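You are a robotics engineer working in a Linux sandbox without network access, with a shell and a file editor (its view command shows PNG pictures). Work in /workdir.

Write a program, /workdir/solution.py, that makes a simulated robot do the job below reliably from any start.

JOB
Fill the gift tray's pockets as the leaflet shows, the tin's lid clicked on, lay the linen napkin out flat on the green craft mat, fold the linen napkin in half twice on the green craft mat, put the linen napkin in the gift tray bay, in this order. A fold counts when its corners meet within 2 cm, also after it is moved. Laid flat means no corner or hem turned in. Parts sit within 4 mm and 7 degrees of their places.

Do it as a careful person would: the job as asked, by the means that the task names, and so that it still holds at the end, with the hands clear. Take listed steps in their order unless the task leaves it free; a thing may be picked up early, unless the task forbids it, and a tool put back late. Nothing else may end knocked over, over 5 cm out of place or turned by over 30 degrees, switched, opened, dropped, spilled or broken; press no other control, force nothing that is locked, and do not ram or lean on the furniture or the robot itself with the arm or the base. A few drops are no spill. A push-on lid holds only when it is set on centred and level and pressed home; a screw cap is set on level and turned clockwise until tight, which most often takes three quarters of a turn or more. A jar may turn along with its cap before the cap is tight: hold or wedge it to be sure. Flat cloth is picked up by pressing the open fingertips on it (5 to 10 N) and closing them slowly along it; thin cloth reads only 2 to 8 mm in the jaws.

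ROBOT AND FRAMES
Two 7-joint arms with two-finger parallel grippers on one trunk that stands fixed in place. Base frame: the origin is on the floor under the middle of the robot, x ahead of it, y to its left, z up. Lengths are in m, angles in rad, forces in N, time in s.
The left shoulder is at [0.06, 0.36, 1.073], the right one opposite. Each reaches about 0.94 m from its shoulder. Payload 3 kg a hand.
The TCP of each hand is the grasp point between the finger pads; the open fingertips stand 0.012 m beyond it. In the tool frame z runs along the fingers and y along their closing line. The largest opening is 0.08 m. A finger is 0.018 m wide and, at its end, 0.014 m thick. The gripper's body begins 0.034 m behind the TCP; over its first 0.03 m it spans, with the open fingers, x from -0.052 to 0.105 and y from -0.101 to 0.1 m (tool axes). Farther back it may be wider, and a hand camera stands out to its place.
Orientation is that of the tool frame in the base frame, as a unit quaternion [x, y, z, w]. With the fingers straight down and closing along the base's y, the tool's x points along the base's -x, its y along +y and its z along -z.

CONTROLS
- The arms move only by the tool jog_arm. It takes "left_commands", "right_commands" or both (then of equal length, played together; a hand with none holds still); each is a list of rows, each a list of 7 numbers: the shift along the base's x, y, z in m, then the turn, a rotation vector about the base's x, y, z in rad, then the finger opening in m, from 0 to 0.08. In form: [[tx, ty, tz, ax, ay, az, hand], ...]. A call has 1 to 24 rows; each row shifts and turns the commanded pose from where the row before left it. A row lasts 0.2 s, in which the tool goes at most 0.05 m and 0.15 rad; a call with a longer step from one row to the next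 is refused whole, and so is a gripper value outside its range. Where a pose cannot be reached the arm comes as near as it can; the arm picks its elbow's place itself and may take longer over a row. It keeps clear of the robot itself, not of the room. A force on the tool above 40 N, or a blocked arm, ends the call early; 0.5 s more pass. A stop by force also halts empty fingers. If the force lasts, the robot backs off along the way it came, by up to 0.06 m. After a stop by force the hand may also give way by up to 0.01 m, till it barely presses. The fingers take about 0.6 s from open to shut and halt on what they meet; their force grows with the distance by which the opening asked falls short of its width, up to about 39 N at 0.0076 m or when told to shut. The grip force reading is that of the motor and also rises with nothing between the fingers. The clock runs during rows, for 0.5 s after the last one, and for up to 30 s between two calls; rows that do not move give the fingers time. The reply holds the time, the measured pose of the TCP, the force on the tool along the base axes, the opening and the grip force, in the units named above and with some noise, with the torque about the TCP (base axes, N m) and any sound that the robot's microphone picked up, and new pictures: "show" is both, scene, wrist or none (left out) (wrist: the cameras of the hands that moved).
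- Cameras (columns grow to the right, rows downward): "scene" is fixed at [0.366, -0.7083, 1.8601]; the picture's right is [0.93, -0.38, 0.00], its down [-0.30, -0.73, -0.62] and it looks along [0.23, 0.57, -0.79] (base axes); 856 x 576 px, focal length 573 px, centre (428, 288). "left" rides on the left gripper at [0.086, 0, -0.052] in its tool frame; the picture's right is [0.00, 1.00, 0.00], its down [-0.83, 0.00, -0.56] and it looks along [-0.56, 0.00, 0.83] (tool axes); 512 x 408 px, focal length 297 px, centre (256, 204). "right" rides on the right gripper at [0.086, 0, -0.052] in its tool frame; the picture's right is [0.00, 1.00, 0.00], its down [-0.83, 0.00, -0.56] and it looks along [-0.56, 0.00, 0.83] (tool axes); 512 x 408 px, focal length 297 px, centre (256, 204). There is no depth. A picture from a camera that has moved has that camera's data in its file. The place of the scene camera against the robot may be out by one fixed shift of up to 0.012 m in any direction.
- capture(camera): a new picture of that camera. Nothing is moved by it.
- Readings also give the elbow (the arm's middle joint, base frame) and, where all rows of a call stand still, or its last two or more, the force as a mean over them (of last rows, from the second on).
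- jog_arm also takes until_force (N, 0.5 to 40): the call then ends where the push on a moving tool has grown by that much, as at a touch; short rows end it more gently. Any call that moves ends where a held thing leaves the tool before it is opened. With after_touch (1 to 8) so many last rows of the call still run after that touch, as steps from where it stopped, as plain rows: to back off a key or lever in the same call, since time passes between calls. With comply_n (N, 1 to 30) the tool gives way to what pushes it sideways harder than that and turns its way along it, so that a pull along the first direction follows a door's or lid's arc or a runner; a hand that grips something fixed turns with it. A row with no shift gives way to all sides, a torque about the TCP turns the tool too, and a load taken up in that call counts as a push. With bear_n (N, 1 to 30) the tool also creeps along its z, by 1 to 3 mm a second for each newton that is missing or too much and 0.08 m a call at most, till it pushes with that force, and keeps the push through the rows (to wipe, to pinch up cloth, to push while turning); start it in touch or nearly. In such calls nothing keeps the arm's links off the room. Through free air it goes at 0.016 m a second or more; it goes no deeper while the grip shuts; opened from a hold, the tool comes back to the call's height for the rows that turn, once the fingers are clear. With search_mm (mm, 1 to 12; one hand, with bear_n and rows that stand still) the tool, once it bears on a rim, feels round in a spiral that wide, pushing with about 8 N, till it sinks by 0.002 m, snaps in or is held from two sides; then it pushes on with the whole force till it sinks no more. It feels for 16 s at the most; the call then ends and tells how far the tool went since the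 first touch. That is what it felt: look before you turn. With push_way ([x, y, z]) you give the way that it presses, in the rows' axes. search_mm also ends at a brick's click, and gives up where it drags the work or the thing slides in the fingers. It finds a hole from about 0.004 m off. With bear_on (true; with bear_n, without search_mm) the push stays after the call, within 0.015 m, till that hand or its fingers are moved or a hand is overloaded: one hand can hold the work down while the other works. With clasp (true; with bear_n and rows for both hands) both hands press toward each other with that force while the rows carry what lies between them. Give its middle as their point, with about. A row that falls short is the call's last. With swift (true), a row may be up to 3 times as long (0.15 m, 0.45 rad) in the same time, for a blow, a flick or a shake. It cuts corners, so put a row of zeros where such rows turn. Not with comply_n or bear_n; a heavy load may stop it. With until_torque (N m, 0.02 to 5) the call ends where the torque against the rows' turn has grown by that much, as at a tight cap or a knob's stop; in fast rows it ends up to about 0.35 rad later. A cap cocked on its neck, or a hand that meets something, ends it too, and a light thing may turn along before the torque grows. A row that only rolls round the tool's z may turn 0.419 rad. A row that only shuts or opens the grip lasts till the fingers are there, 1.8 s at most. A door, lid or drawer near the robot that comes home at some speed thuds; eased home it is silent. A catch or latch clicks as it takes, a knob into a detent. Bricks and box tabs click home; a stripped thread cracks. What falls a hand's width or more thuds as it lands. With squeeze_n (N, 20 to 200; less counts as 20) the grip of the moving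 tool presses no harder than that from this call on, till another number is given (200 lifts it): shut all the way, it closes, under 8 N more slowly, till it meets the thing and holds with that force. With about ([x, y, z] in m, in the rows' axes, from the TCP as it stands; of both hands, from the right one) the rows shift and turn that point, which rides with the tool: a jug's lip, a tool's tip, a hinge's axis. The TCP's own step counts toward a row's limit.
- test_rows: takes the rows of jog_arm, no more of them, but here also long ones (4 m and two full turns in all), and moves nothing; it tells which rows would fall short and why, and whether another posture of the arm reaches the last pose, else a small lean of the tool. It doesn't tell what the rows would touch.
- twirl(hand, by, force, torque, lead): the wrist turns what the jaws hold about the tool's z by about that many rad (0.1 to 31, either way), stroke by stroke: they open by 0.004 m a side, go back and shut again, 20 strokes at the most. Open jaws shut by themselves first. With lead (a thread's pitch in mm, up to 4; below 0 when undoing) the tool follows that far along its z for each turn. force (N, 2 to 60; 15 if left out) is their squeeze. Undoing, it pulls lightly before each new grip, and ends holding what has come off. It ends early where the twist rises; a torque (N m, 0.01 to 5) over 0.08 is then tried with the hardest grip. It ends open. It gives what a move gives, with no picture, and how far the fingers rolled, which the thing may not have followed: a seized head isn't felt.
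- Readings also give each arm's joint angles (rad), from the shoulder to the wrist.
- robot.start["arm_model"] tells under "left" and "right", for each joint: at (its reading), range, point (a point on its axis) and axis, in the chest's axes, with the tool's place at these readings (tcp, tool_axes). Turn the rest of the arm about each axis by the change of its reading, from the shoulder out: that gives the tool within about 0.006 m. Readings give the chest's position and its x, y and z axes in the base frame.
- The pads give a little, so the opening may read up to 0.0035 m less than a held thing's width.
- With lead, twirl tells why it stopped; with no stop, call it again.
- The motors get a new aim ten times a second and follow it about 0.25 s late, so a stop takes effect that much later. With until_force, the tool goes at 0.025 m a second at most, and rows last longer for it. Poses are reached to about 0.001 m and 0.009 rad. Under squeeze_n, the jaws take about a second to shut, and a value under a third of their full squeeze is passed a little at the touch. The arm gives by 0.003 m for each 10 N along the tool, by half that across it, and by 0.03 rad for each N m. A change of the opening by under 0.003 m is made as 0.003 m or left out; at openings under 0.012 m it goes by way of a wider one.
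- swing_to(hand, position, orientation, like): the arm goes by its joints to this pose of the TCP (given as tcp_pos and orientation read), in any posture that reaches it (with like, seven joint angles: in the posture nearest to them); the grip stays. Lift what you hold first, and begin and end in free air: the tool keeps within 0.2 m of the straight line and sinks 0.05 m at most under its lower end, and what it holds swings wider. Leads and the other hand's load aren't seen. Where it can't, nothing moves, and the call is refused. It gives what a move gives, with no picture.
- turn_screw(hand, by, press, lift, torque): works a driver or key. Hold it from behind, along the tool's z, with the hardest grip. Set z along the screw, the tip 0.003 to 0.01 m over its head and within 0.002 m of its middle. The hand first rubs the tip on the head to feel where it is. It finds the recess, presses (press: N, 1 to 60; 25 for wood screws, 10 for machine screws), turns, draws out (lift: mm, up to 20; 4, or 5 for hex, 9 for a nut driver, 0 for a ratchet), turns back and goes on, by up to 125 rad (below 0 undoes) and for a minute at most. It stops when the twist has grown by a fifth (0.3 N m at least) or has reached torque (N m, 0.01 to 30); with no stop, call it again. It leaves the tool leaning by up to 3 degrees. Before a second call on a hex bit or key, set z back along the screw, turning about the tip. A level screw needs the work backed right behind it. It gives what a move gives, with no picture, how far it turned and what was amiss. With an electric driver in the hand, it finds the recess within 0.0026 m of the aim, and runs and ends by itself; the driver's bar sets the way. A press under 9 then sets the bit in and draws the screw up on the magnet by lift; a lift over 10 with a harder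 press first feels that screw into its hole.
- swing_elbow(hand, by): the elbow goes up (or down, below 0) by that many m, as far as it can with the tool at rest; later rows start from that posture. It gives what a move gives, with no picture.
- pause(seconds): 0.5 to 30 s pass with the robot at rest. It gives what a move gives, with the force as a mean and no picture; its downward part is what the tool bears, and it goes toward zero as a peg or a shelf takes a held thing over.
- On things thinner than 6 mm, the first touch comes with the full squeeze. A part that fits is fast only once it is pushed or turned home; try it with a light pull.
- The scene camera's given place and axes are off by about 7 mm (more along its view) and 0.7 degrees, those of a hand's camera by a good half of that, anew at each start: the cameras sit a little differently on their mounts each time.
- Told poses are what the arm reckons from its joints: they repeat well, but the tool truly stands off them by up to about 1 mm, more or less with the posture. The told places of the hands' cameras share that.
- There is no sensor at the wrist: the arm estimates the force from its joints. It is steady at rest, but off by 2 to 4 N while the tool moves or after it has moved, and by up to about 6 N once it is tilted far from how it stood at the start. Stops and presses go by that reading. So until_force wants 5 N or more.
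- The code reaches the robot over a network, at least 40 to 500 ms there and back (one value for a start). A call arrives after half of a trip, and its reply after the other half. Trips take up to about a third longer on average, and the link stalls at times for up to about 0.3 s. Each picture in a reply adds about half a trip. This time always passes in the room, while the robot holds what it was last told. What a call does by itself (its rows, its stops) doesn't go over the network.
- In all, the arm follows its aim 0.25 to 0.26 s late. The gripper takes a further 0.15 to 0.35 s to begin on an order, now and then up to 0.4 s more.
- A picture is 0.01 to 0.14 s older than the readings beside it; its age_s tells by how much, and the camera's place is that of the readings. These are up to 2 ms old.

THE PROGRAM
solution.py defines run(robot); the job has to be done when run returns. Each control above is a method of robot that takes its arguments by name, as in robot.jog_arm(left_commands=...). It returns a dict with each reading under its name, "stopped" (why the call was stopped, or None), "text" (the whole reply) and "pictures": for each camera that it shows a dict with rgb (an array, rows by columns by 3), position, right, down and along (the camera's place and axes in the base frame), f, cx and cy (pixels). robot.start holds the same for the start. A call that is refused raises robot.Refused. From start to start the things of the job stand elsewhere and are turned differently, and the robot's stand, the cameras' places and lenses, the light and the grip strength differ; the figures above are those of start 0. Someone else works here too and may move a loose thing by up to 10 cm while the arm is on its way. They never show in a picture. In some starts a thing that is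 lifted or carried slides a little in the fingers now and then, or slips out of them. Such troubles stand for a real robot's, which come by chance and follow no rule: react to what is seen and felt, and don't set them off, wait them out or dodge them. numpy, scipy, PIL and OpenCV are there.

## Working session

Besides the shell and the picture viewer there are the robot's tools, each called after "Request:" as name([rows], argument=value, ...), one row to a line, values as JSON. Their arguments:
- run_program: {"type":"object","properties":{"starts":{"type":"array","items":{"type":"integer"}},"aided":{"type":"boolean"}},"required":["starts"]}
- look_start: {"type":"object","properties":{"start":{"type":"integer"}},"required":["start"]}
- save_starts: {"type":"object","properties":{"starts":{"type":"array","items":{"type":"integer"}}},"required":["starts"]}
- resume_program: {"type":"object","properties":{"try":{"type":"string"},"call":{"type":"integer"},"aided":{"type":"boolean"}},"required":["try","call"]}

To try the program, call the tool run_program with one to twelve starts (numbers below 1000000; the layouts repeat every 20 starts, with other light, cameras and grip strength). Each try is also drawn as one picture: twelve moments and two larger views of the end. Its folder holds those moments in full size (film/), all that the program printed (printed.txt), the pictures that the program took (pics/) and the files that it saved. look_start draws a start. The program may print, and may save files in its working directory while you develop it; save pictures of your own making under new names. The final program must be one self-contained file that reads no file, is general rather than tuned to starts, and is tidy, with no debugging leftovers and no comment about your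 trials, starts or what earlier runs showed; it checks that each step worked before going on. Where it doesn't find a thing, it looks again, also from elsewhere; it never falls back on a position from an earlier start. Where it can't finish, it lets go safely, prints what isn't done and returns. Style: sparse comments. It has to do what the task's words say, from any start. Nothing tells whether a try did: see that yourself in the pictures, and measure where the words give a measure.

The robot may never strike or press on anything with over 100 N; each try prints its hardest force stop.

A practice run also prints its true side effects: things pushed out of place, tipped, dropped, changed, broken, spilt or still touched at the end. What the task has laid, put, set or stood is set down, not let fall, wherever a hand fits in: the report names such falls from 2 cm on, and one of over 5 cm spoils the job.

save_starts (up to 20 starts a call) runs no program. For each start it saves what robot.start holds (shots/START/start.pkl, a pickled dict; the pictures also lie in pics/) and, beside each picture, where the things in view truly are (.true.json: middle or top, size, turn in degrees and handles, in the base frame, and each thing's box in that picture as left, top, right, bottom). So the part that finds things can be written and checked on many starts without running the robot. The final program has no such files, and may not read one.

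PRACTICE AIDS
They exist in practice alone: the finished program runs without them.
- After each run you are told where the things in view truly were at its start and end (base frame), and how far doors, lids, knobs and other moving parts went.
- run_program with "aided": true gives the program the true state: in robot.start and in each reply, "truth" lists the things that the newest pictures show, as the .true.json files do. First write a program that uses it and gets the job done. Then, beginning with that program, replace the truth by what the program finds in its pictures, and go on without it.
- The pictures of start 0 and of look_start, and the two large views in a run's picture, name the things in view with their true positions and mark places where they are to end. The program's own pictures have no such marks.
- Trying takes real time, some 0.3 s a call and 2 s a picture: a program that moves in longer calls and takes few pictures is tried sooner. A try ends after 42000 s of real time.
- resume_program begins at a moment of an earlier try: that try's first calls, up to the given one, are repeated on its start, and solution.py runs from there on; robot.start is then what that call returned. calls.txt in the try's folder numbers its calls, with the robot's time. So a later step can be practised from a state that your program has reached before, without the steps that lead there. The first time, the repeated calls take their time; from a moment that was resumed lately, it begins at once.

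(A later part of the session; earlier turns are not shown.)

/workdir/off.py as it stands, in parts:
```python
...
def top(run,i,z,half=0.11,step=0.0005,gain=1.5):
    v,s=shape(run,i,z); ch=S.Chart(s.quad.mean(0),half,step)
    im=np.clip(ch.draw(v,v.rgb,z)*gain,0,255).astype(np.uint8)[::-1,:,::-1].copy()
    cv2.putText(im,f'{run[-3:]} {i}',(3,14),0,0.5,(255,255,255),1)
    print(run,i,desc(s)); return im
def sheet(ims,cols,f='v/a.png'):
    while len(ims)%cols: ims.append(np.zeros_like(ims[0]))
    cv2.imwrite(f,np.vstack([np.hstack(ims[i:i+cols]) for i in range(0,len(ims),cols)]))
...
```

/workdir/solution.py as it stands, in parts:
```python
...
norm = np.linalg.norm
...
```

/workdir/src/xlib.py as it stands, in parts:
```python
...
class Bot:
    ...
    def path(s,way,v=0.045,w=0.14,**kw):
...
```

Request:
run_program(starts=[143,145,144,150,142,147,155,156,158,159], aided=false)

```text
start 143: the program ran to its end; ended at 3822 s after 2349 calls; force stops 0; side effects: none; picture: runs/060_start143/film.png
truly, at the start (base frame, m): votive cup middle [0.761, -0.034, 0.757], turned -99.0 degrees; candle tin middle [0.593, -0.197, 0.76], turned -96.0 degrees; sealed scent vial middle [0.505, -0.171, 0.771], turned -41.0 degrees; matchbox middle [0.493, -0.279, 0.758], turned -96.0 degrees; votive candle middle [0.679, -0.232, 0.765], turned -35.0 degrees; tin lid middle [0.436, -0.179, 0.746], turned 97.0 degrees; linen napkin middle [0.776, 0.136, 0.762], its own corners [[0.732, 0.038, 0.745], [0.84, 0.094, 0.741], [0.839, 0.115, 0.75], [0.679, 0.201, 0.756]], 22% lying open; green craft mat top [0.685, 0.55, 0.742], turned -90.0 degrees; gift tray bay top [0.565, 0.107, 0.745], turned -90.0 degrees; gift set leaflet middle [0.926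, -0.11, 0.883], turned -90.0 degrees; wooden gift tray middle [0.565, 0.07, 0.754], turned -90.0 degrees; blue flower glass middle [0.665, -0.425, 0.77], turned -90.0 degrees; blue flower glass middle [0.755, -0.425, 0.77], turned -90.0 degrees
truly, at the end (base frame, m): votive cup middle [0.647, -0.042, 0.769], turned -139.0 degrees; candle tin middle [0.58, -0.041, 0.772], turned -50.0 degrees; sealed scent vial middle [0.519, -0.042, 0.783], turned -71.0 degrees; matchbox middle [0.477, -0.042, 0.77], turned -90.0 degrees; votive candle middle [0.646, -0.042, 0.782], turned -20.0 degrees; tin lid middle [0.58, -0.041, 0.789], turned 146.0 degrees; linen napkin middle [0.628, 0.451, 0.758], its own corners [[0.649, 0.506, 0.743], [0.632, 0.437, 0.742], [0.713, 0.458, 0.744], [0.654, 0.48, 0.775]], 19% lying open; green craft mat top [0.685, 0.55, 0.742], turned -90.0 degrees; gift tray bay top [0.566, 0.107, 0.745], turned -90.0 degrees; blue flower glass middle [0.665, -0.425, 0.77], turned -90.0 degrees; wooden gift tray middle [0.566, 0.07, 0.754], turned -90.0 degrees; blue flower glass middle [0.635, -0.51, 0.77], turned -90.0 degrees
Starting over with the napkin: the napkin does not lie flat
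Starting over with the napkin: the napkin does not lie flat
Starting over with the napkin: the napkin does not lie flat
Starting over with the napkin: the napkin does not lie flat
Starting over with the napkin: the napkin does not lie flat
Starting over with the napkin: the napkin does not lie flat
Starting over with the napkin: the napkin does not lie flat
Starting over with the napkin: no second corner came free
Starting over with the napkin: the napkin does not lie flat
Starting over with the napkin: no second corner came free
Starting over with the napkin: no second corner came free
Stopped: every round with the napkin failed. Not done: laying out, folding and stowing the napkin.

start 145: the program ran to its end; ended at 1040 s after 649 calls; force stops 0; side effects: none; picture: runs/060_start145/film.png
truly, at the start (base frame, m): votive cup middle [0.483, -0.305, 0.757], turned 3.0 degrees; candle tin middle [0.415, -0.437, 0.76], turned 149.0 degrees; sealed scent vial middle [0.609, -0.315, 0.771], turned -116.0 degrees; matchbox middle [0.604, -0.382, 0.758], turned -148.0 degrees; votive candle middle [0.589, -0.201, 0.765], turned 43.0 degrees; tin lid middle [0.332, -0.335, 0.746], turned -162.0 degrees; linen napkin middle [0.626, -0.015, 0.762], its own corners [[0.581, -0.112, 0.745], [0.69, -0.056, 0.741], [0.689, -0.035, 0.75], [0.529, 0.05, 0.756]], 22% lying open; green craft mat top [0.535, 0.4, 0.742], turned -90.0 degrees; gift tray bay top [0.415, -0.043, 0.745], turned -90.0 degrees; wooden gift tray middle [0.415, -0.08, 0.754], turned -90.0 degrees; gift set leaflet middle [0.776, -0.26, 0.883], turned -90.0 degrees; blue flower glass middle [0.515, -0.575, 0.77], turned -90.0 degrees
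truly, at the end (base frame, m): votive cup middle [0.494, -0.192, 0.769], turned 34.0 degrees; candle tin middle [0.428, -0.192, 0.772], turned -167.0 degrees; sealed scent vial middle [0.367, -0.193, 0.783], turned -117.0 degrees; matchbox middle [0.323, -0.192, 0.77], turned -90.0 degrees; votive candle middle [0.493, -0.194, 0.782], turned 14.0 degrees; tin lid middle [0.428, -0.192, 0.789], turned -101.0 degrees; linen napkin middle [0.413, -0.04, 0.748], its own corners [[0.489, 0.045, 0.749], [0.484, 0.04, 0.746], [0.491, 0.039, 0.747], [0.495, 0.043, 0.749]], 26% lying open; green craft mat top [0.535, 0.4, 0.742], turned -90.0 degrees; gift tray bay top [0.415, -0.043, 0.745], turned -90.0 degrees; wooden gift tray middle [0.415, -0.08, 0.754], turned -90.0 degrees; blue flower glass middle [0.515, -0.575, 0.77], turned -90.0 degrees; blue flower glass middle [0.605, -0.575, 0.77], turned -90.0 degrees; blue flower glass middle [0.485, -0.66, 0.77], turned -90.0 degrees; blue flower glass middle [0.575, -0.655, 0.77], turned -90.0 degrees; gift set leaflet middle [0.776, -0.26, 0.883], turned -90.0 degrees; blue flower glass middle [0.665, -0.655, 0.77], turned -90.0 degrees
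Starting over with the napkin: the napkin does not lie flat
Done: the tray is filled and the folded napkin lies in its bay.

start 144: the program ran to its end; ended at 2430 s after 1394 calls; force stops 0; side effects: none; picture: runs/060_start144/film.png
truly, at the start (base frame, m): votive cup middle [0.721, -0.265, 0.757], turned 170.0 degrees; candle tin middle [0.444, -0.401, 0.76], turned 67.0 degrees; sealed scent vial middle [0.439, -0.499, 0.771], turned -89.0 degrees; matchbox middle [0.662, -0.492, 0.758], turned 98.0 degrees; votive candle middle [0.526, -0.434, 0.765], turned 120.0 degrees; tin lid middle [0.507, -0.518, 0.746], turned -20.0 degrees; linen napkin middle [0.726, -0.114, 0.762], its own corners [[0.682, -0.212, 0.745], [0.79, -0.156, 0.741], [0.789, -0.135, 0.75], [0.629, -0.049, 0.756]], 22% lying open; green craft mat top [0.635, 0.3, 0.742], turned -90.0 degrees; gift tray bay top [0.515, -0.143, 0.745], turned -90.0 degrees; wooden gift tray middle [0.515, -0.18, 0.754], turned -90.0 degrees; gift set leaflet middle [0.876, -0.36, 0.883], turned -90.0 degrees
truly, at the end (base frame, m): votive cup middle [0.593, -0.293, 0.769], turned 80.0 degrees; candle tin middle [0.525, -0.293, 0.772], turned 141.0 degrees; sealed scent vial middle [0.467, -0.293, 0.783], turned -74.0 degrees; matchbox middle [0.423, -0.294, 0.77], turned 90.0 degrees; votive candle middle [0.592, -0.293, 0.782], turned 135.0 degrees; tin lid middle [0.525, -0.293, 0.789], turned 40.0 degrees; linen napkin middle [0.512, -0.14, 0.748], its own corners [[0.591, -0.059, 0.747], [0.581, -0.054, 0.746], [0.589, -0.057, 0.748], [0.577, -0.078, 0.748]], 26% lying open; gift tray bay top [0.514, -0.144, 0.745], turned -90.0 degrees; wooden gift tray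 middle [0.514, -0.181, 0.754], turned -90.0 degrees; blue flower glass middle [0.615, -0.675, 0.77], turned -90.0 degrees; blue flower glass middle [0.585, -0.76, 0.77], turned -90.0 degrees; gift set leaflet middle [0.876, -0.36, 0.883], turned -90.0 degrees; blue flower glass middle [0.705, -0.675, 0.77], turned -90.0 degrees
Starting over with the napkin: the napkin does not lie flat
Starting over with the napkin: the napkin does not lie flat
Starting over with the napkin: no second corner came free
Starting over with the napkin: the hands do not hold both layers evenly
Done: the tray is filled and the folded napkin lies in its bay.

start 150: the program ran to its end; ended at 3495 s after 1906 calls; force stops 0; side effects: none; picture: runs/060_start150/film.png
truly, at the start (base frame, m): votive cup middle [0.674, -0.354, 0.757], turned -152.0 degrees; candle tin middle [0.466, -0.235, 0.76], turned 153.0 degrees; sealed scent vial middle [0.683, -0.142, 0.771], turned 180.0 degrees; matchbox middle [0.672, -0.209, 0.758], turned 166.0 degrees; votive candle middle [0.471, -0.322, 0.765], turned 105.0 degrees; tin lid middle [0.365, -0.192, 0.746], turned -157.0 degrees; linen napkin middle [0.676, 0.085, 0.762], its own corners [[0.632, -0.012, 0.745], [0.74, 0.044, 0.741], [0.739, 0.065, 0.75], [0.579, 0.15, 0.756]], 22% lying open; green craft mat top [0.585, 0.5, 0.742], turned -90.0 degrees; gift tray bay top [0.465, 0.057, 0.745], turned -90.0 degrees; gift set leaflet middle [0.823, -0.152, 0.883], turned -89.0 degrees; wooden gift tray middle [0.465, 0.02, 0.754], turned -90.0 degrees; blue flower glass middle [0.565, -0.475, 0.77], turned -90.0 degrees; blue flower glass middle [0.655, -0.475, 0.77], turned -90.0 degrees
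truly, at the end (base frame, m): votive cup middle [0.543, -0.093, 0.769], turned -121.0 degrees; candle tin middle [0.475, -0.092, 0.772], turned 138.0 degrees; sealed scent vial middle [0.416, -0.092, 0.783], turned 165.0 degrees; matchbox middle [0.372, -0.093, 0.77], turned 90.0 degrees; votive candle middle [0.542, -0.094, 0.782], turned 135.0 degrees; tin lid middle [0.475, -0.092, 0.789], turned 171.0 degrees; linen napkin middle [0.508, 0.379, 0.744], its own corners [[0.572, 0.208, 0.753], [0.59, 0.527, 0.759], [0.591, 0.548, 0.746], [0.566, 0.229, 0.743]], 51% lying open; green craft mat top [0.585, 0.5, 0.742], turned -90.0 degrees; gift tray bay top [0.464, 0.056, 0.745], turned -90.0 degrees; blue flower glass middle [0.565, -0.475, 0.77], turned -90.0 degrees; blue flower glass middle [0.535, -0.56, 0.77], turned -90.0 degrees; wooden gift tray middle [0.464, 0.019, 0.754], turned -90.0 degrees; blue flower glass middle [0.655, -0.475, 0.77], turned -90.0 degrees; blue flower glass middle [0.625, -0.555, 0.77], turned -90.0 degrees
Starting over with the napkin: the napkin's corners do not meet
Starting over with the napkin: the napkin does not lie flat
Starting over with the napkin: the hands do not hold both layers evenly
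Starting over with the napkin: the napkin's corners do not meet
Starting over with the napkin: the napkin's corners do not meet
Starting over with the napkin: the napkin does not lie flat
Starting over with the napkin: the napkin does not lie flat
Starting over with the napkin: the napkin's corners do not meet
Starting over with the napkin: the napkin's corners do not meet
Starting over with the napkin: the napkin's corners do not meet
Stopped: every round with the napkin failed. Not done: laying out, folding and stowing the napkin.

start 142: the program ran to its end; ended at 649 s after 381 calls; force stops 0; side effects: none; picture: runs/060_start142/film.png
truly, at the start (base frame, m): votive cup middle [0.596, -0.469, 0.757], turned -145.0 degrees; candle tin middle [0.437, -0.406, 0.76], turned 97.0 degrees; sealed scent vial middle [0.311, -0.513, 0.771], turned 58.0 degrees; matchbox middle [0.507, -0.496, 0.758], turned 152.0 degrees; votive candle middle [0.589, -0.272, 0.765], turned -72.0 degrees; tin lid middle [0.293, -0.398, 0.746], turned 37.0 degrees; linen napkin middle [0.626, -0.114, 0.762], its own corners [[0.582, -0.212, 0.745], [0.69, -0.156, 0.741], [0.689, -0.135, 0.75], [0.529, -0.049, 0.756]], 22% lying open; green craft mat top [0.535, 0.3, 0.742], turned -90.0 degrees; gift tray bay top [0.415, -0.143, 0.745], turned -90.0 degrees; gift set leaflet middle [0.776, -0.36, 0.883], turned -90.0 degrees; wooden gift tray middle [0.415, -0.18, 0.754], turned -90.0 degrees; blue flower glass middle [0.515, -0.675, 0.77], turned -90.0 degrees; blue flower glass middle [0.605, -0.675, 0.77], turned -90.0 degrees
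truly, at the end (base frame, m): votive cup middle [0.494, -0.292, 0.769], turned -115.0 degrees; candle tin middle [0.425, -0.293, 0.772], turned 112.0 degrees; sealed scent vial middle [0.366, -0.292, 0.783], turned 88.0 degrees; matchbox middle [0.322, -0.292, 0.77], turned 90.0 degrees; votive candle middle [0.493, -0.293, 0.782], turned -72.0 degrees; tin lid middle [0.425, -0.293, 0.789], turned 79.0 degrees; linen napkin middle [0.412, -0.14, 0.748], its own corners [[0.49, -0.059, 0.758], [0.473, -0.052, 0.748], [0.492, -0.063, 0.752], [0.495, -0.062, 0.759]], 27% lying open; green craft mat top [0.535, 0.3, 0.742], turned -90.0 degrees; gift tray bay top [0.414, -0.143, 0.745], turned -90.0 degrees; wooden gift tray middle [0.414, -0.18, 0.754], turned -90.0 degrees; blue flower glass middle [0.515, -0.675, 0.77], turned -90.0 degrees; blue flower glass middle [0.605, -0.675, 0.77], turned -90.0 degrees; blue flower glass middle [0.485, -0.76, 0.77], turned -90.0 degrees; blue flower glass middle [0.575, -0.755, 0.77], turned -90.0 degrees; gift set leaflet middle [0.776, -0.36, 0.883], turned -90.0 degrees; blue flower glass middle [0.665, -0.755, 0.77], turned -90.0 degrees
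Done: the tray is filled and the folded napkin lies in its bay.

start 147: the program ran to its end; ended at 546 s after 275 calls; force stops 0; side effects: none; picture: runs/060_start147/film.png
truly, at the start (base frame, m): votive cup middle [0.58, -0.196, 0.757], turned -76.0 degrees; candle tin middle [0.498, -0.31, 0.76], turned -106.0 degrees; sealed scent vial middle [0.362, -0.294, 0.771], turned -53.0 degrees; matchbox middle [0.283, -0.301, 0.758], turned -31.0 degrees; votive candle middle [0.628, -0.358, 0.765], turned 90.0 degrees; tin lid middle [0.347, -0.407, 0.746], turned 134.0 degrees; linen napkin middle [0.626, -0.015, 0.762], its own corners [[0.581, -0.112, 0.745], [0.69, -0.056, 0.741], [0.689, -0.035, 0.75], [0.529, 0.05, 0.756]], 22% lying open; green craft mat top [0.535, 0.4, 0.742], turned -90.0 degrees; gift tray bay top [0.415, -0.043, 0.745], turned -90.0 degrees; wooden gift tray middle [0.415, -0.08, 0.754], turned -90.0 degrees; gift set leaflet middle [0.776, -0.26, 0.883], turned -90.0 degrees; blue flower glass middle [0.515, -0.575, 0.77], turned -90.0 degrees; blue flower glass middle [0.605, -0.575, 0.77], turned -90.0 degrees
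truly, at the end (base frame, m): votive cup middle [0.494, -0.192, 0.769], turned -91.0 degrees; candle tin middle [0.428, -0.192, 0.772], turned -91.0 degrees; sealed scent vial middle [0.368, -0.193, 0.783], turned -68.0 degrees; matchbox middle [0.323, -0.193, 0.77], turned -90.0 degrees; votive candle middle [0.493, -0.193, 0.782], turned 105.0 degrees; tin lid middle [0.428, -0.192, 0.789], turned -137.0 degrees; linen napkin middle [0.416, -0.041, 0.747], its own corners [[0.492, 0.044, 0.749], [0.49, 0.041, 0.746], [0.497, 0.038, 0.747], [0.493, 0.041, 0.748]], 26% lying open; green craft mat top [0.535, 0.4, 0.742], turned -90.0 degrees; gift tray bay top [0.415, -0.043, 0.745], turned -90.0 degrees; wooden gift tray middle [0.415, -0.08, 0.754], turned -90.0 degrees; blue flower glass middle [0.515, -0.575, 0.77], turned -90.0 degrees; blue flower glass middle [0.605, -0.575, 0.77], turned -90.0 degrees; blue flower glass middle [0.485, -0.66, 0.77], turned -90.0 degrees; blue flower glass middle [0.575, -0.655, 0.77], turned -90.0 degrees; gift set leaflet middle [0.776, -0.26, 0.883], turned -90.0 degrees; blue flower glass middle [0.665, -0.655, 0.77], turned -90.0 degrees
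Done: the tray is filled and the folded napkin lies in its bay.

start 155: the program ran to its end; ended at 629 s after 359 calls; force stops 0; side effects: none; picture: runs/060_start155/film.png
truly, at the start (base frame, m): votive cup middle [0.466, -0.45, 0.757], turned 9.0 degrees; candle tin middle [0.503, -0.354, 0.76], turned -104.0 degrees; sealed scent vial middle [0.683, -0.47, 0.771], turned -79.0 degrees; matchbox middle [0.768, -0.427, 0.758], turned -46.0 degrees; votive candle middle [0.673, -0.346, 0.765], turned 93.0 degrees; tin lid middle [0.59, -0.479, 0.746], turned 149.0 degrees; linen napkin middle [0.776, -0.065, 0.762], its own corners [[0.731, -0.162, 0.745], [0.84, -0.106, 0.741], [0.839, -0.085, 0.75], [0.679, 0.0, 0.756]], 22% lying open; green craft mat top [0.685, 0.35, 0.742], turned -90.0 degrees; wooden gift tray middle [0.565, -0.13, 0.754], turned -90.0 degrees; blue flower glass middle [0.665, -0.625, 0.77], turned -90.0 degrees; gift set leaflet middle [0.926, -0.31, 0.883], turned -90.0 degrees; blue flower glass middle [0.755, -0.625, 0.77], turned -90.0 degrees
truly, at the end (base frame, m): votive cup middle [0.644, -0.243, 0.769], turned 44.0 degrees; candle tin middle [0.577, -0.243, 0.772], turned -90.0 degrees; sealed scent vial middle [0.517, -0.241, 0.783], turned -63.0 degrees; matchbox middle [0.473, -0.242, 0.77], turned -90.0 degrees; votive candle middle [0.643, -0.243, 0.782], turned 108.0 degrees; tin lid middle [0.577, -0.243, 0.789], turned 164.0 degrees; linen napkin middle [0.565, -0.087, 0.748], its own corners [[0.644, -0.006, 0.751], [0.646, -0.009, 0.747], [0.645, -0.006, 0.746], [0.631, 0.001, 0.746]], 27% lying open; gift tray bay top [0.565, -0.093, 0.745], turned -90.0 degrees; wooden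 gift tray middle [0.565, -0.13, 0.754], turned -90.0 degrees; blue flower glass middle [0.665, -0.625, 0.77], turned -90.0 degrees; gift set leaflet middle [0.926, -0.31, 0.883], turned -90.0 degrees; blue flower glass middle [0.635, -0.71, 0.77], turned -90.0 degrees
Done: the tray is filled and the folded napkin lies in its bay.

start 156: the program ran to its end; ended at 451 s after 245 calls; force stops 0; side effects: none; picture: runs/060_start156/film.png
truly, at the start (base frame, m): votive cup middle [0.663, -0.329, 0.757], turned 79.0 degrees; candle tin middle [0.739, -0.248, 0.76], turned -163.0 degrees; sealed scent vial middle [0.672, -0.235, 0.771], turned 84.0 degrees; matchbox middle [0.543, -0.327, 0.758], turned 83.0 degrees; votive candle middle [0.49, -0.42, 0.765], turned 124.0 degrees; tin lid middle [0.63, -0.446, 0.746], turned -10.0 degrees; linen napkin middle [0.726, -0.015, 0.762], its own corners [[0.681, -0.112, 0.745], [0.79, -0.056, 0.741], [0.789, -0.035, 0.75], [0.629, 0.05, 0.756]], 22% lying open; green craft mat top [0.635, 0.4, 0.742], turned -90.0 degrees; gift tray bay top [0.515, -0.043, 0.745], turned -90.0 degrees; wooden gift tray middle [0.515, -0.08, 0.754], turned -90.0 degrees; gift set leaflet middle [0.876, -0.26, 0.883], turned -90.0 degrees
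truly, at the end (base frame, m): votive cup middle [0.593, -0.194, 0.769], turned 20.0 degrees; candle tin middle [0.526, -0.192, 0.772], turned -146.0 degrees; sealed scent vial middle [0.467, -0.191, 0.783], turned 99.0 degrees; matchbox middle [0.423, -0.193, 0.77], turned 89.0 degrees; votive candle middle [0.592, -0.195, 0.782], turned 153.0 degrees; tin lid middle [0.526, -0.192, 0.789], turned 11.0 degrees; linen napkin middle [0.512, -0.04, 0.748], its own corners [[0.589, 0.044, 0.748], [0.593, 0.039, 0.747], [0.592, 0.039, 0.746], [0.581, 0.046, 0.746]], 27% lying open; gift tray bay top [0.515, -0.043, 0.745], turned -90.0 degrees; wooden gift tray middle [0.515, -0.08, 0.754], turned -90.0 degrees; blue flower glass middle [0.615, -0.575, 0.77], turned -90.0 degrees; blue flower glass middle [0.585, -0.66, 0.77], turned -90.0 degrees; gift set leaflet middle [0.876, -0.26, 0.883], turned -90.0 degrees; blue flower glass middle [0.705, -0.575, 0.77], turned -90.0 degrees
Done: the tray is filled and the folded napkin lies in its bay.

start 158: the program ran to its end; ended at 2104 s after 1188 calls; force stops 0; side effects: none; picture: runs/060_start158/film.png
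truly, at the start (base frame, m): votive cup middle [0.675, -0.412, 0.757], turned 21.0 degrees; candle tin middle [0.546, -0.384, 0.76], turned 129.0 degrees; sealed scent vial middle [0.722, -0.335, 0.771], turned 35.0 degrees; matchbox middle [0.454, -0.38, 0.758], turned 54.0 degrees; votive candle middle [0.743, -0.209, 0.765], turned -155.0 degrees; tin lid middle [0.451, -0.288, 0.746], turned 1.0 degrees; linen napkin middle [0.726, -0.015, 0.762], its own corners [[0.681, -0.112, 0.745], [0.79, -0.056, 0.741], [0.789, -0.035, 0.75], [0.629, 0.05, 0.756]], 22% lying open; green craft mat top [0.635, 0.4, 0.742], turned -90.0 degrees; gift tray bay top [0.515, -0.043, 0.745], turned -90.0 degrees; wooden gift tray middle [0.515, -0.08, 0.754], turned -90.0 degrees; gift set leaflet middle [0.876, -0.26, 0.883], turned -90.0 degrees; blue flower glass middle [0.615, -0.575, 0.77], turned -90.0 degrees
truly, at the end (base frame, m): votive cup middle [0.592, -0.195, 0.769], turned -9.0 degrees; candle tin middle [0.524, -0.197, 0.772], turned 148.0 degrees; sealed scent vial middle [0.464, -0.201, 0.783], turned 37.0 degrees; matchbox middle [0.422, -0.203, 0.77], turned 93.0 degrees; votive candle middle [0.591, -0.195, 0.782], turned -152.0 degrees; tin lid middle [0.524, -0.197, 0.789], turned -55.0 degrees; linen napkin middle [0.514, -0.04, 0.748], its own corners [[0.581, 0.047, 0.746], [0.596, 0.037, 0.75], [0.596, 0.037, 0.747], [0.6, 0.039, 0.746]], 27% lying open; green craft mat top [0.635, 0.4, 0.742], turned -90.0 degrees; gift tray bay top [0.504, -0.05, 0.745], turned -87.0 degrees; wooden gift tray middle [0.506, -0.087, 0.754], turned -87.0 degrees; blue flower glass middle [0.615, -0.575, 0.77], turned -90.0 degrees; blue flower glass middle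 [0.585, -0.66, 0.77], turned -90.0 degrees; gift set leaflet middle [0.876, -0.26, 0.883], turned -90.0 degrees; blue flower glass middle [0.705, -0.575, 0.77], turned -90.0 degrees
Trying again: a move ended early: stopped in row 3 (right hand): the held thing left the tool; the commanded pose is now the measured one
Starting over with the napkin: the napkin does not lie flat
Starting over with the napkin: the napkin does not lie flat
Starting over with the napkin: the napkin does not lie flat
Done: the tray is filled and the folded napkin lies in its bay.

start 159: the program ran to its end; ended at 496 s after 296 calls; force stops 0; side effects: none; picture: runs/060_start159/film.png
truly, at the start (base frame, m): votive cup middle [0.593, -0.288, 0.757], turned 92.0 degrees; candle tin middle [0.637, -0.479, 0.76], turned -117.0 degrees; sealed scent vial middle [0.417, -0.446, 0.771], turned -58.0 degrees; matchbox middle [0.33, -0.437, 0.758], turned 160.0 degrees; votive candle middle [0.518, -0.414, 0.765], turned -129.0 degrees; tin lid middle [0.314, -0.523, 0.746], turned -100.0 degrees; linen napkin middle [0.626, -0.114, 0.762], its own corners [[0.582, -0.212, 0.745], [0.69, -0.156, 0.741], [0.689, -0.135, 0.75], [0.529, -0.049, 0.756]], 22% lying open; green craft mat top [0.535, 0.3, 0.742], turned -90.0 degrees; gift tray bay top [0.415, -0.143, 0.745], turned -90.0 degrees; wooden gift tray middle [0.415, -0.18, 0.754], turned -90.0 degrees; gift set leaflet middle [0.776, -0.36, 0.883], turned -90.0 degrees; blue flower glass middle [0.515, -0.675, 0.77], turned -90.0 degrees; blue flower glass middle [0.605, -0.675, 0.77], turned -90.0 degrees
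truly, at the end (base frame, m): votive cup middle [0.496, -0.292, 0.769], turned 62.0 degrees; candle tin middle [0.428, -0.292, 0.772], turned -71.0 degrees; sealed scent vial middle [0.368, -0.292, 0.783], turned -44.0 degrees; matchbox middle [0.324, -0.293, 0.77], turned -90.0 degrees; votive candle middle [0.495, -0.291, 0.782], turned -84.0 degrees; tin lid middle [0.428, -0.292, 0.789], turned -10.0 degrees; linen napkin middle [0.415, -0.14, 0.748], its own corners [[0.49, -0.056, 0.757], [0.485, -0.057, 0.746], [0.494, -0.06, 0.749], [0.493, -0.06, 0.754]], 26% lying open; gift tray bay top [0.415, -0.143, 0.745], turned -90.0 degrees; wooden gift tray middle [0.415, -0.18, 0.754], turned -90.0 degrees; blue flower glass middle [0.515, -0.675, 0.77], turned -90.0 degrees; blue flower glass middle [0.605, -0.675, 0.77], turned -90.0 degrees; blue flower glass middle [0.485, -0.76, 0.77], turned -90.0 degrees; blue flower glass middle [0.575, -0.755, 0.77], turned -90.0 degrees; gift set leaflet middle [0.776, -0.36, 0.883], turned -90.0 degrees; blue flower glass middle [0.665, -0.755, 0.77], turned -90.0 degrees
Done: the tray is filled and the folded napkin lies in its bay.
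```

```bash
cd /workdir; md5sum solution.py final_060.py; python3 - <<'E'
import numpy as np, itertools
C={145:[[0.489, 0.045, 0.749], [0.484, 0.04, 0.746], [0.491, 0.039, 0.747], [0.495, 0.043, 0.749]],
144:[[0.591, -0.059, 0.747], [0.581, -0.054, 0.746], [0.589, -0.057, 0.748], [0.577, -0.078, 0.748]],
142:[[0.49, -0.059, 0.758], [0.473, -0.052, 0.748], [0.492, -0.063, 0.752], [0.495, -0.062, 0.759]],
147:[[0.492, 0.044, 0.749], [0.49, 0.041, 0.746], [0.497, 0.038, 0.747], [0.493, 0.041, 0.748]],
155:[[0.644, -0.006, 0.751], [0.646, -0.009, 0.747], [0.645, -0.006, 0.746], [0.631, 0.001, 0.746]],
156:[[0.589, 0.044, 0.748], [0.593, 0.039, 0.747], [0.592, 0.039, 0.746], [0.581, 0.046, 0.746]],
158:[[0.581, 0.047, 0.746], [0.596, 0.037, 0.75], [0.596, 0.037, 0.747], [0.6, 0.039, 0.746]],
159:[[0.49, -0.056, 0.757], [0.485, -0.057, 0.746], [0.494, -0.06, 0.749], [0.493, -0.06, 0.754]]}
for k,c in C.items():
    c=np.array(c); d=lambda n:{f'{i}{j}':round(1000*np.linalg.norm((c[i]-c[j])[:n]),1) for i,j in itertools.combinations(range(4),2)}
    print(k,'3D max',max(d(3).values()),'2D max',max(d(2).values()),{a:float(b) for a,b in d(3).items()})
E
for d in runs/060_start*; do echo "$d $(tail -1 $d/calls.txt) pics $(ls $d/pics/*.png | wc -l) $(stat -c %y $d/calls.txt | cut -c12-19)"; done
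```

```text
756d5080a0cfc21f1e08e493e1790bb0  solution.py
756d5080a0cfc21f1e08e493e1790bb0  final_060.py
145 3D max 11.8 2D max 11.4 {'01': 7.7, '02': 6.6, '03': 6.3, '12': 7.1, '13': 11.8, '23': 6.0}
144 3D max 24.4 2D max 24.3 {'01': 11.2, '02': 3.0, '03': 23.6, '12': 8.8, '13': 24.4, '23': 24.2}
142 3D max 26.6 2D max 24.2 {'01': 20.9, '02': 7.5, '03': 5.9, '12': 22.3, '13': 26.6, '23': 7.7}
147 3D max 8.1 2D max 7.8 {'01': 4.7, '02': 8.1, '03': 3.3, '12': 7.7, '13': 3.6, '23': 5.1}
155 3D max 18.1 2D max 18.0 {'01': 5.4, '02': 5.1, '03': 15.6, '12': 3.3, '13': 18.1, '23': 15.7}
156 3D max 13.9 2D max 13.9 {'01': 6.5, '02': 6.2, '03': 8.5, '12': 1.4, '13': 13.9, '23': 13.0}
158 3D max 20.6 2D max 20.6 {'01': 18.5, '02': 18.1, '03': 20.6, '12': 3.0, '13': 6.0, '23': 4.6}
159 3D max 12.1 2D max 9.5 {'01': 12.1, '02': 9.8, '03': 5.8, '12': 9.9, '13': 11.7, '23': 5.1}
runs/060_start142 381 649.2 s capture pics 108 00:00:00
runs/060_start143 2349 3821.8 s jog_arm pics 721 00:00:00
runs/060_start144 1394 2429.9 s capture pics 409 00:00:00
runs/060_start145 649 1040.0 s capture pics 189 00:00:00
runs/060_start147 275 545.8 s capture pics 74 00:00:00
runs/060_start150 1906 3495.1 s jog_arm pics 497 00:00:00
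runs/060_start155 359 628.7 s capture pics 98 00:00:00
runs/060_start156 245 451.1 s capture pics 62 00:00:00
runs/060_start158 1188 2103.4 s capture pics 341 00:00:00
runs/060_start159 296 495.9 s capture pics 80 00:00:00
```

```bash
cd /workdir; cat > an36.py <<'E'
from off import *
ims=[]
for k in (142,144,158,155,145,147,156,159):
    run=f'060_start{k}'
    last=max(int(os.path.basename(f).split('_')[0]) for f in glob.glob(f'runs/{run}/pics/*_left.png'))
    try: ims.append(top(run,last,0.75,half=0.11,step=0.0005))
    except Exception as e: print(k,e)
sheet(ims,4)
E
SOL=/workdir/final_060.py timeout 100 python3 an36.py; cat md.py; cat src/see_cloth.py | sed -n 55,123p
```

```text
060_start142 429 c [ 0.409 -0.141] sides [166 166 176 181] dent 7.1 blunt [9.3 1.1 5.8 4.4] skew 1.5 turn 1.3
060_start144 1468 c [ 0.516 -0.142] sides [169 168 176 173] dent 5.3 blunt [5.2 0.8 7.1 3. ] skew 4.8 turn 1.5
060_start158 1259 c [ 0.513 -0.042] sides [164 163 177 174] dent 7.2 blunt [3.5 1.4 9.5 1.5] skew -7.3 turn 1.8
060_start155 406 c [ 0.569 -0.089] sides [165 167 179 172] dent 5.2 blunt [5.4 1.3 6.2 1.4] skew 5.2 turn 1.3
060_start145 706 c [ 0.415 -0.042] sides [167 169 177 179] dent 5.6 blunt [6.7 4.3 3.  2.7] skew 5.3 turn 2.0
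060_start147 320 c [ 0.416 -0.042] sides [161 165 169 170] dent 4.7 blunt [6.2 2.7 2.9 3.6] skew 5.4 turn 1.6
060_start156 286 c [ 0.512 -0.041] sides [173 174 181 179] dent 4.4 blunt [4.1 0.3 4.9 3.4] skew 11.0 turn 1.8
060_start159 339 c [ 0.409 -0.144] sides [169 171 176 178] dent 4.5 blunt [5.7 0.5 1.9 3.7] skew 10.5 turn 1.2
import sys,cv2,json,glob,numpy as np,os
run=sys.argv[1]; cols=int(sys.argv[2]); sc=float(sys.argv[3]); lo=int(sys.argv[4]) if len(sys.argv)>4 else 0; hi=int(sys.argv[5]) if len(sys.argv)>5 else 99999
ims=[]
for f in sorted(glob.glob(f'runs/{run}/pics/*_left.png'),key=lambda f:int(os.path.basename(f).split('_')[0])):
    n=int(os.path.basename(f).split('_')[0])
    j=json.load(open(f[:-4]+'.json'))
    if j['along'][2]>-0.85 or not lo<=n<=hi: continue
    im=cv2.resize(cv2.imread(f)[:330,60:450],None,fx=sc,fy=sc,interpolation=cv2.INTER_AREA)
    cv2.putText(im,str(n)+' z%.2f'%j['position'][2],(3,12),0,0.4,(255,255,255),1)
    ims.append(im)
print(len(ims))
while len(ims)%cols: ims.append(np.zeros_like(ims[0]))
cv2.imwrite(sys.argv[6] if len(sys.argv)>6 else 'v/a.png',np.vstack([np.hstack(ims[i:i+cols]) for i in range(0,len(ims),cols)]))
def green_area(views):
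    chart = Chart((0.7, 0.3), np.array([0.55, 0.75]), 0.003)
    green = sum(chart.draw(v, np.float32((redness(v.rgb) < -0.17) & (v.rgb[..., 1] > 0.97 * v.rgb[..., 2])), MAT) for v in views)
    green = biggest(ndimage.binary_opening(green > 0.5, iterations=2))
    return enclosing(chart.xy[green]) if green.sum() > 1000 else None


def napkin_pixels(view, mat, brown):
    red = redness(view.rgb)
    sure = ndimage.binary_opening(red > brown + 0.18, iterations=1)
    if sure.sum() < 150:
        return None
    level = np.median(red[biggest(sure)])
    sure = ndimage.binary_opening(red > level - 0.17, iterations=1)
    grid = np.stack(np.meshgrid(np.arange(view.size[0]), np.arange(view.size[1])), -1)
    over_mat = mat.holds(view.on_plane(grid, MAT), 0.012)
    mask = sure | (over_mat & (red > level - 0.55)) | (grown(sure, 2) & (red > level - 0.28))
    return ndimage.binary_fill_holes(biggest(mask, sure))


class Outline:
    """The napkin's outline on a level plane, in steps of 2 mm."""
    STEP = 0.002

    def __init__(self, view, mask, z):
        contour = max(cv2.findContours(cv2.resize(mask.astype(np.uint8), None, fx=2, fy=2, interpolation=cv2.INTER_NEAREST),
                                       cv2.RETR_EXTERNAL, cv2.CHAIN_APPROX_NONE)[0], key=len)[:, 0]
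        cut = grown(view.clear < 1, 2)[contour[:, 1] // 2, contour[:, 0] // 2]
        pixels = ndimage.gaussian_filter1d((contour - 0.5) / 2, 2.0, axis=0, mode="wrap")
        points = view.on_plane(pixels, z)[:, :2]
        away = norm(points - view.pos[:2], axis=1)
        points = view.pos[:2] + (points - view.pos[:2]) * np.minimum(1, 0.9 / away)[:, None]
        path = np.r_[0, np.cumsum(norm(np.diff(points, axis=0), axis=1))]
        marks = np.arange(0, path[-1], self.STEP)
        self.points = np.stack([np.interp(marks, path, points[:, i]) for i in (0, 1)], 1)
        self.seen = np.interp(marks, path, 1.0 * (cut | (away > 0.9))) < 0.01
        moments = cv2.moments(np.float32(self.points * 1000))
        self.area = moments["m00"] / 1e6
        self.centre = np.array([moments["m10"], moments["m01"]]) / max(moments["m00"], 1) / 1000
        self.quad = quad = self.quadrangle()
        self.sides = norm(quad - np.roll(quad, 1, 0), axis=1)
        self.skew = norm(quad[1] - quad[3]) - norm(quad[0] - quad[2])
        self.turn = bearing(quad[1] + quad[2] - quad[0] - quad[3])
        self.dent = max(abs(depth_in(quad, p)) for p in self.points)
        self.blunt = norm(self.points - quad[:, None], axis=2).min(1)

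    def core(self, depth):
        """The places that lie this far inside the outline, or as far as any does."""
        places = Chart(self.centre, 0.2, 0.006).xy.reshape(-1, 2)
        depths = np.array([depth_in(self.points, xy) for xy in places])
        return places[depths >= min(depth, depths.max())]

    def quadrangle(self):
        """The corners of the four lines that fit the outline: near right, far right, far left, near left."""
        box = enclosing(self.points)
        local, lines = box.local(self.points), []
        for axis, side in ((1, -1), (0, 1), (1, 1), (0, -1)):
            points = self.points[(np.abs(local[:, 1 - axis]) < 0.85 * box.half[1 - axis]) & (side * local[:, axis] > box.half[axis] - 0.035)]
            if len(points) < 20:
                return box.world(box.half * CORNERS)
            vx, vy, x, y = cv2.fitLine(np.float32(points * 1000), cv2.DIST_L1, 0, 0.01, 0.001).ravel()
            lines.append(np.cross([x / 1000, y / 1000, 1], [vx, vy, 0]))
        crossings = np.cross(np.roll(lines, 1, 0), lines)
        return crossings[:, :2] / crossings[:, 2:]

    def is_oblong(self, length, width, dent, blunt):
        """Whether the sides along x and along y lie within these bounds, straight and with sharp corners."""
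        low, high = np.array([width, length] * 2).T
        return bool(np.all((low <= self.sides) & (self.sides <= high)) and self.dent <= dent and self.blunt.max() <= blunt)
```

View /workdir/v/a.png

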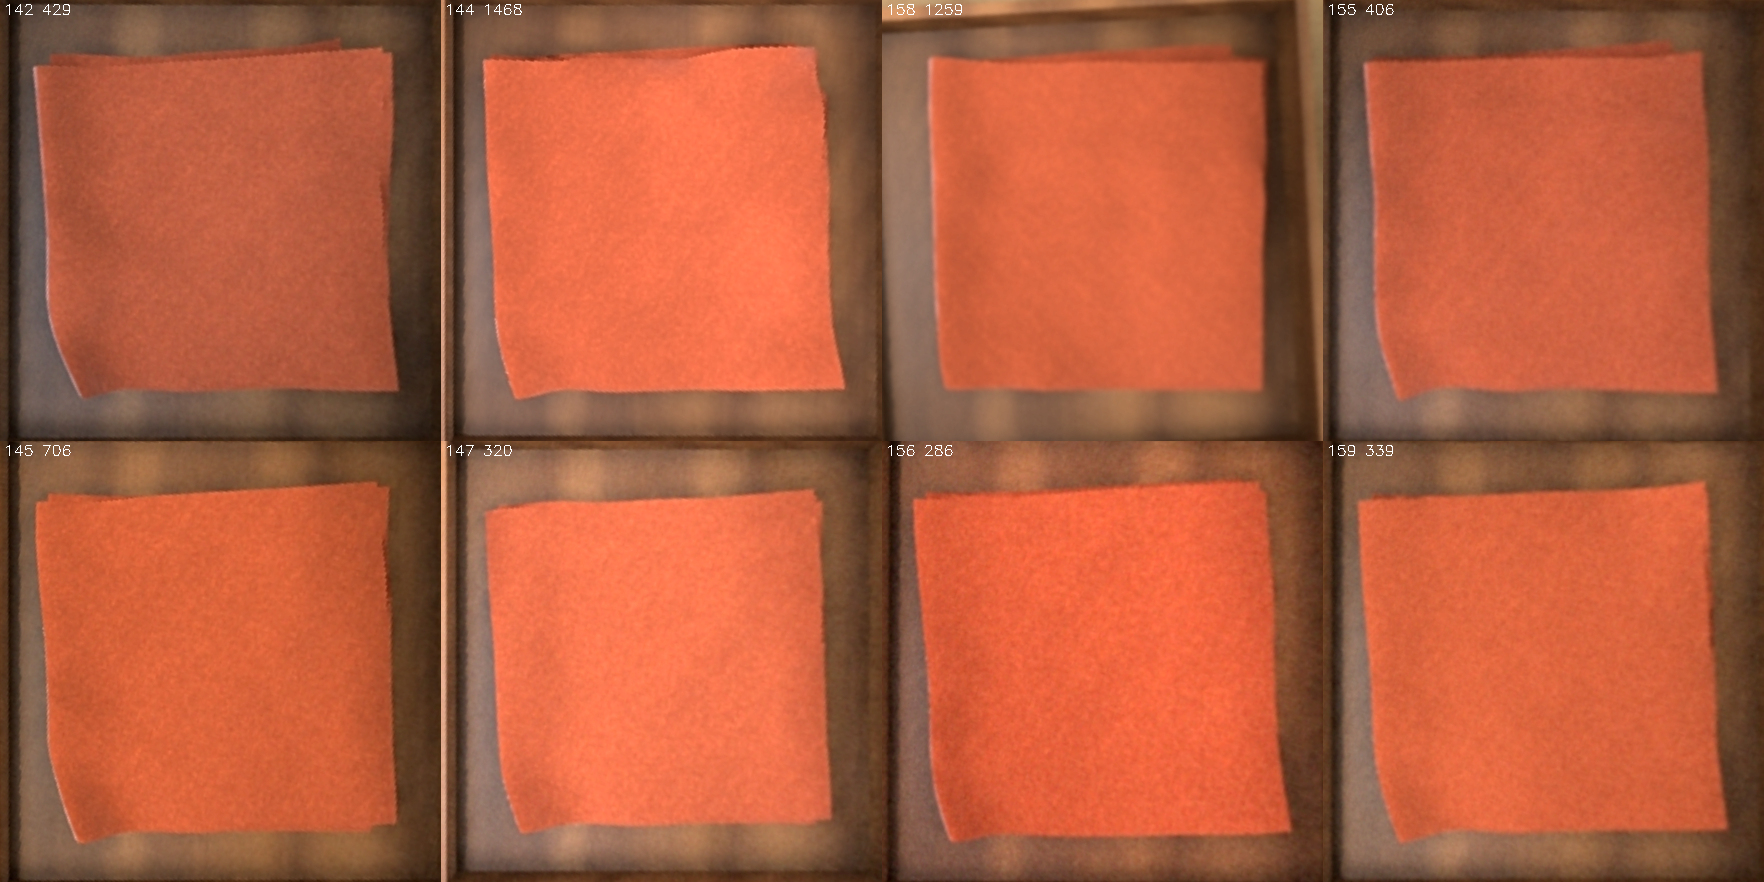

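```bash
cd /workdir; python3 md.py 060_start143 10 0.46 15 99999 v/a.png; python3 md.py 060_start150 10 0.46 15 99999 v/b.png; cat src/xlib4.py | head -60; grep -n "dbg_gaps" -A14 src/dbg.py | head -40; ls runs | sed 's/_start.*//' | uniq -c | tail -22 | tr '\n' ' '; cat an35.py | head -40
```

```text
29
51
import os
V = dict(depth=0.016, depthB=0.017, open=0.075, open2=0.03, swaps=3, b1=0.051, b2=0.08, lenient={}, in1=0.016, in2=0.016, inner=0.035, lift=0.795, wall=4600, again=3600,
         bias=dict(left=0.003, right=-0.001), along=0.0, fill=False, press=0.005, step=0.0065, ease=0.008, hem=0.002)
ORDER = [3, 13, 0, 10, 8, 5, 1, 9, 14, 4, 11, 6]
def aided(f):
    return lambda *a: f(*a) if 'linen napkin' in TRUTH else None
def mm(x):
    return np.round(np.asarray(x) * 1000).astype(int).tolist()
def dbg_shape(nap, s):
    t = TRUTH.get('linen napkin'); extra = ''
    if t:
        c = own(); d = c[:, :2] - c[:, :2].mean(0); o = c[[int(np.argmax(d @ k)) for k in CORNERS]]
        extra = ('open', t['lies_open'], 'true', mm(norm(o - np.roll(o, 1, 0), axis=1)), mm(norm(o[1] - o[3]) - norm(o[0] - o[2])), 'z', mm(o[:, 2] - MAT), 'top', mm(t['top_z'] - MAT))
        if TAG[0] == 'o': print('=%d' % (100 * t['lies_open']), end=' ')
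    log('SHAPE', TAG[0], mm(s.sides), 'skew', mm(s.skew), 'dent %.1f' % (s.dent * 1000), 'blunt', mm(s.blunt), 'area %.3f' % (s.area / SIDE ** 2), 'at', mm(nap.place.local(s.quad[0])), *extra)
def dbg_gaps(ok):
    if 'linen napkin' not in TRUTH: return print(TAG[0], '+' if ok else '-', end=' ')
    c = own(); n = 2 if TAG[0].startswith('o1') else 6; d = sorted(1000 * norm(c[i] - c[j]) for i in range(4) for j in range(i))[n - 1]
    log('GAPS', TAG[0], int(d), ok, mm(c - c.mean(0)), mm(TRUTH['linen napkin']['top_z'] - MAT))
    if not (ok and TAG[0].endswith('b')): print('%s:%d%s' % (TAG[0], d, '+' if ok else '-'), end=' ')
@aided
def dbg_tip(rig, holder, found):
    c = own(); log('TIP', holder, 'hang', mm(np.sort(rig.pos(holder)[2] - c[:, 2])), found and mm(found[0] - c[np.argmin(c[:, 2])]), found and np.degrees(found[1]))
    if TAG[0] == 'tip right': print('.', end='')
def dbg_take(rig, hand, way):
    if TAG[0] == 'B': print('b%d' % (rig.width(hand) * 1e4), end='')
    log('TAKE', hand, np.degrees(way).round(), rig.width(hand), 'linen napkin' in TRUTH and mm(norm(own() - rig.pos(hand), axis=1).min()))
@aided
def dbg_corner(rig, yaw, found):
    c = own(); c = c[np.argsort(-c[:, 2])]; p = rig.pos('left')
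    log('CORNER yaw', np.degrees(yaw).round(), 'B', mm(c[1] - p), 'D', mm(c[2] - p), found and ('err', mm(found[0] - c[1]), round(np.degrees(bearing(found[1]))), int(found[2])))
def dbg_trouble(e):
    log('TROUBLE', TAG[0], e)
    if 'meet' not in str(e) and 'flat' not in str(e): print('!' + TAG[0], str(e)[-16:] if 'early' not in str(e) else str(e)[20:60], end='; ')
def dbg_again(nap):
    print('DONE@%d' % (time.time() - _T0), end=' '); log('DONE')
    return time.time() - _T0 < V['again']
def dbg_lenient():
    if 'linen napkin' not in TRUTH: return False
    c = own(); n = 2 if TAG[0].startswith('o1') else 6
    return sorted(1000 * norm(c[i] - c[j]) for i in range(4) for j in range(i))[n - 1] < V['lenient'].get(TAG[0][:2], 0)
def guarded(f):
    def run(robot):
        try: f(robot)
        except Trouble as e: log('TROUBLE', e); print('END', TAG[0], str(e)[:80])
        except SystemError: print('WALL')
        except Exception: log(traceback.format_exc()); print(traceback.format_exc()[-400:])
    return run
def begin(robot):
    rig = Rig(robot); packer = Packer(rig); tag('prep'); packer.prepare()
    if V['fill']: packer.fill(); print('filled', end=' ')
    tag('mat'); return Napkin(rig, packer)
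def closeups(nap, shape, bay=False):
    rig = nap.rig; t = TAG[0]; tag('V'); q = shape.quad
    try:
        for way, z, lean in ((-0.75 * np.pi, 0.06 + 0.01 * bay, 0.3),):
            yaw = easy_yaw('left', q[2], way, 2 * np.pi); p = at(q[2] + heading(way) * 0.03, MAT + z)
            nap.move(*rig.route('left', p + UP * 0.06, yaw, lean, OPEN), {'left': (p,)}); rig.look('left'); nap.move({'left': (p + UP * 0.08,)})
    except Trouble as e: log('no closeup', e)
    tag(t)
     12 039       1 040       1 041       1 042       1 043       1 044       1 045       1 046       1 047       1 048       1 049       1 050      12 051      12 052      12 053      12 054      12 055      12 056       6 057       1 058       6 059      10 060 import sys,re,glob,numpy as np,collections
T=collections.defaultdict(list)
for r in sorted(sum([glob.glob('runs/'+x) for x in sys.argv[1].split(',')],[])):
    try: L=open(r+'/log.txt').read().splitlines()
    except: continue
    tag=''; out=[]; cur=None
    for l in L:
        if l.startswith('## '):
            tag=l[3:]
            if tag=='grab': cur=dict(sw=[],res='?'); out.append(cur)
            if cur and tag=='tip right': cur['sw'].append('')
            if cur and tag=='F1': cur['res']='F1'
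        if cur is None: continue
        if l.startswith('TAKE') and cur['sw']:
            cur['sw'][-1]+=('b' if tag=='B' else l.split()[1][0])+'%d '%(float(l.split()[3])*1e4+.01)
        if l.startswith('CORNER'): cur['sw'][-1]+='.'
        if l.startswith('SHAPE o ') and cur['res']!='F1':
            m=re.search(r'open ([\d.]+)',l); cur['res']='open'+(m[1] if m else '')
        if l.startswith('TROUBLE') and cur['res']=='?': cur['res']=l[8:40]
    for c in out:
        print(r[5:].replace('_start','/'),c['res'],' | '.join(c['sw']))
        T[len(c['sw'])].append(c['res'])
for k in sorted(T): print(k,len(T[k]),'F1',T[k].count('F1'),'good',sum(x=='F1' or x[:4]=='open' and float(x[4:] or 0)>0.93 for x in T[k]))
```

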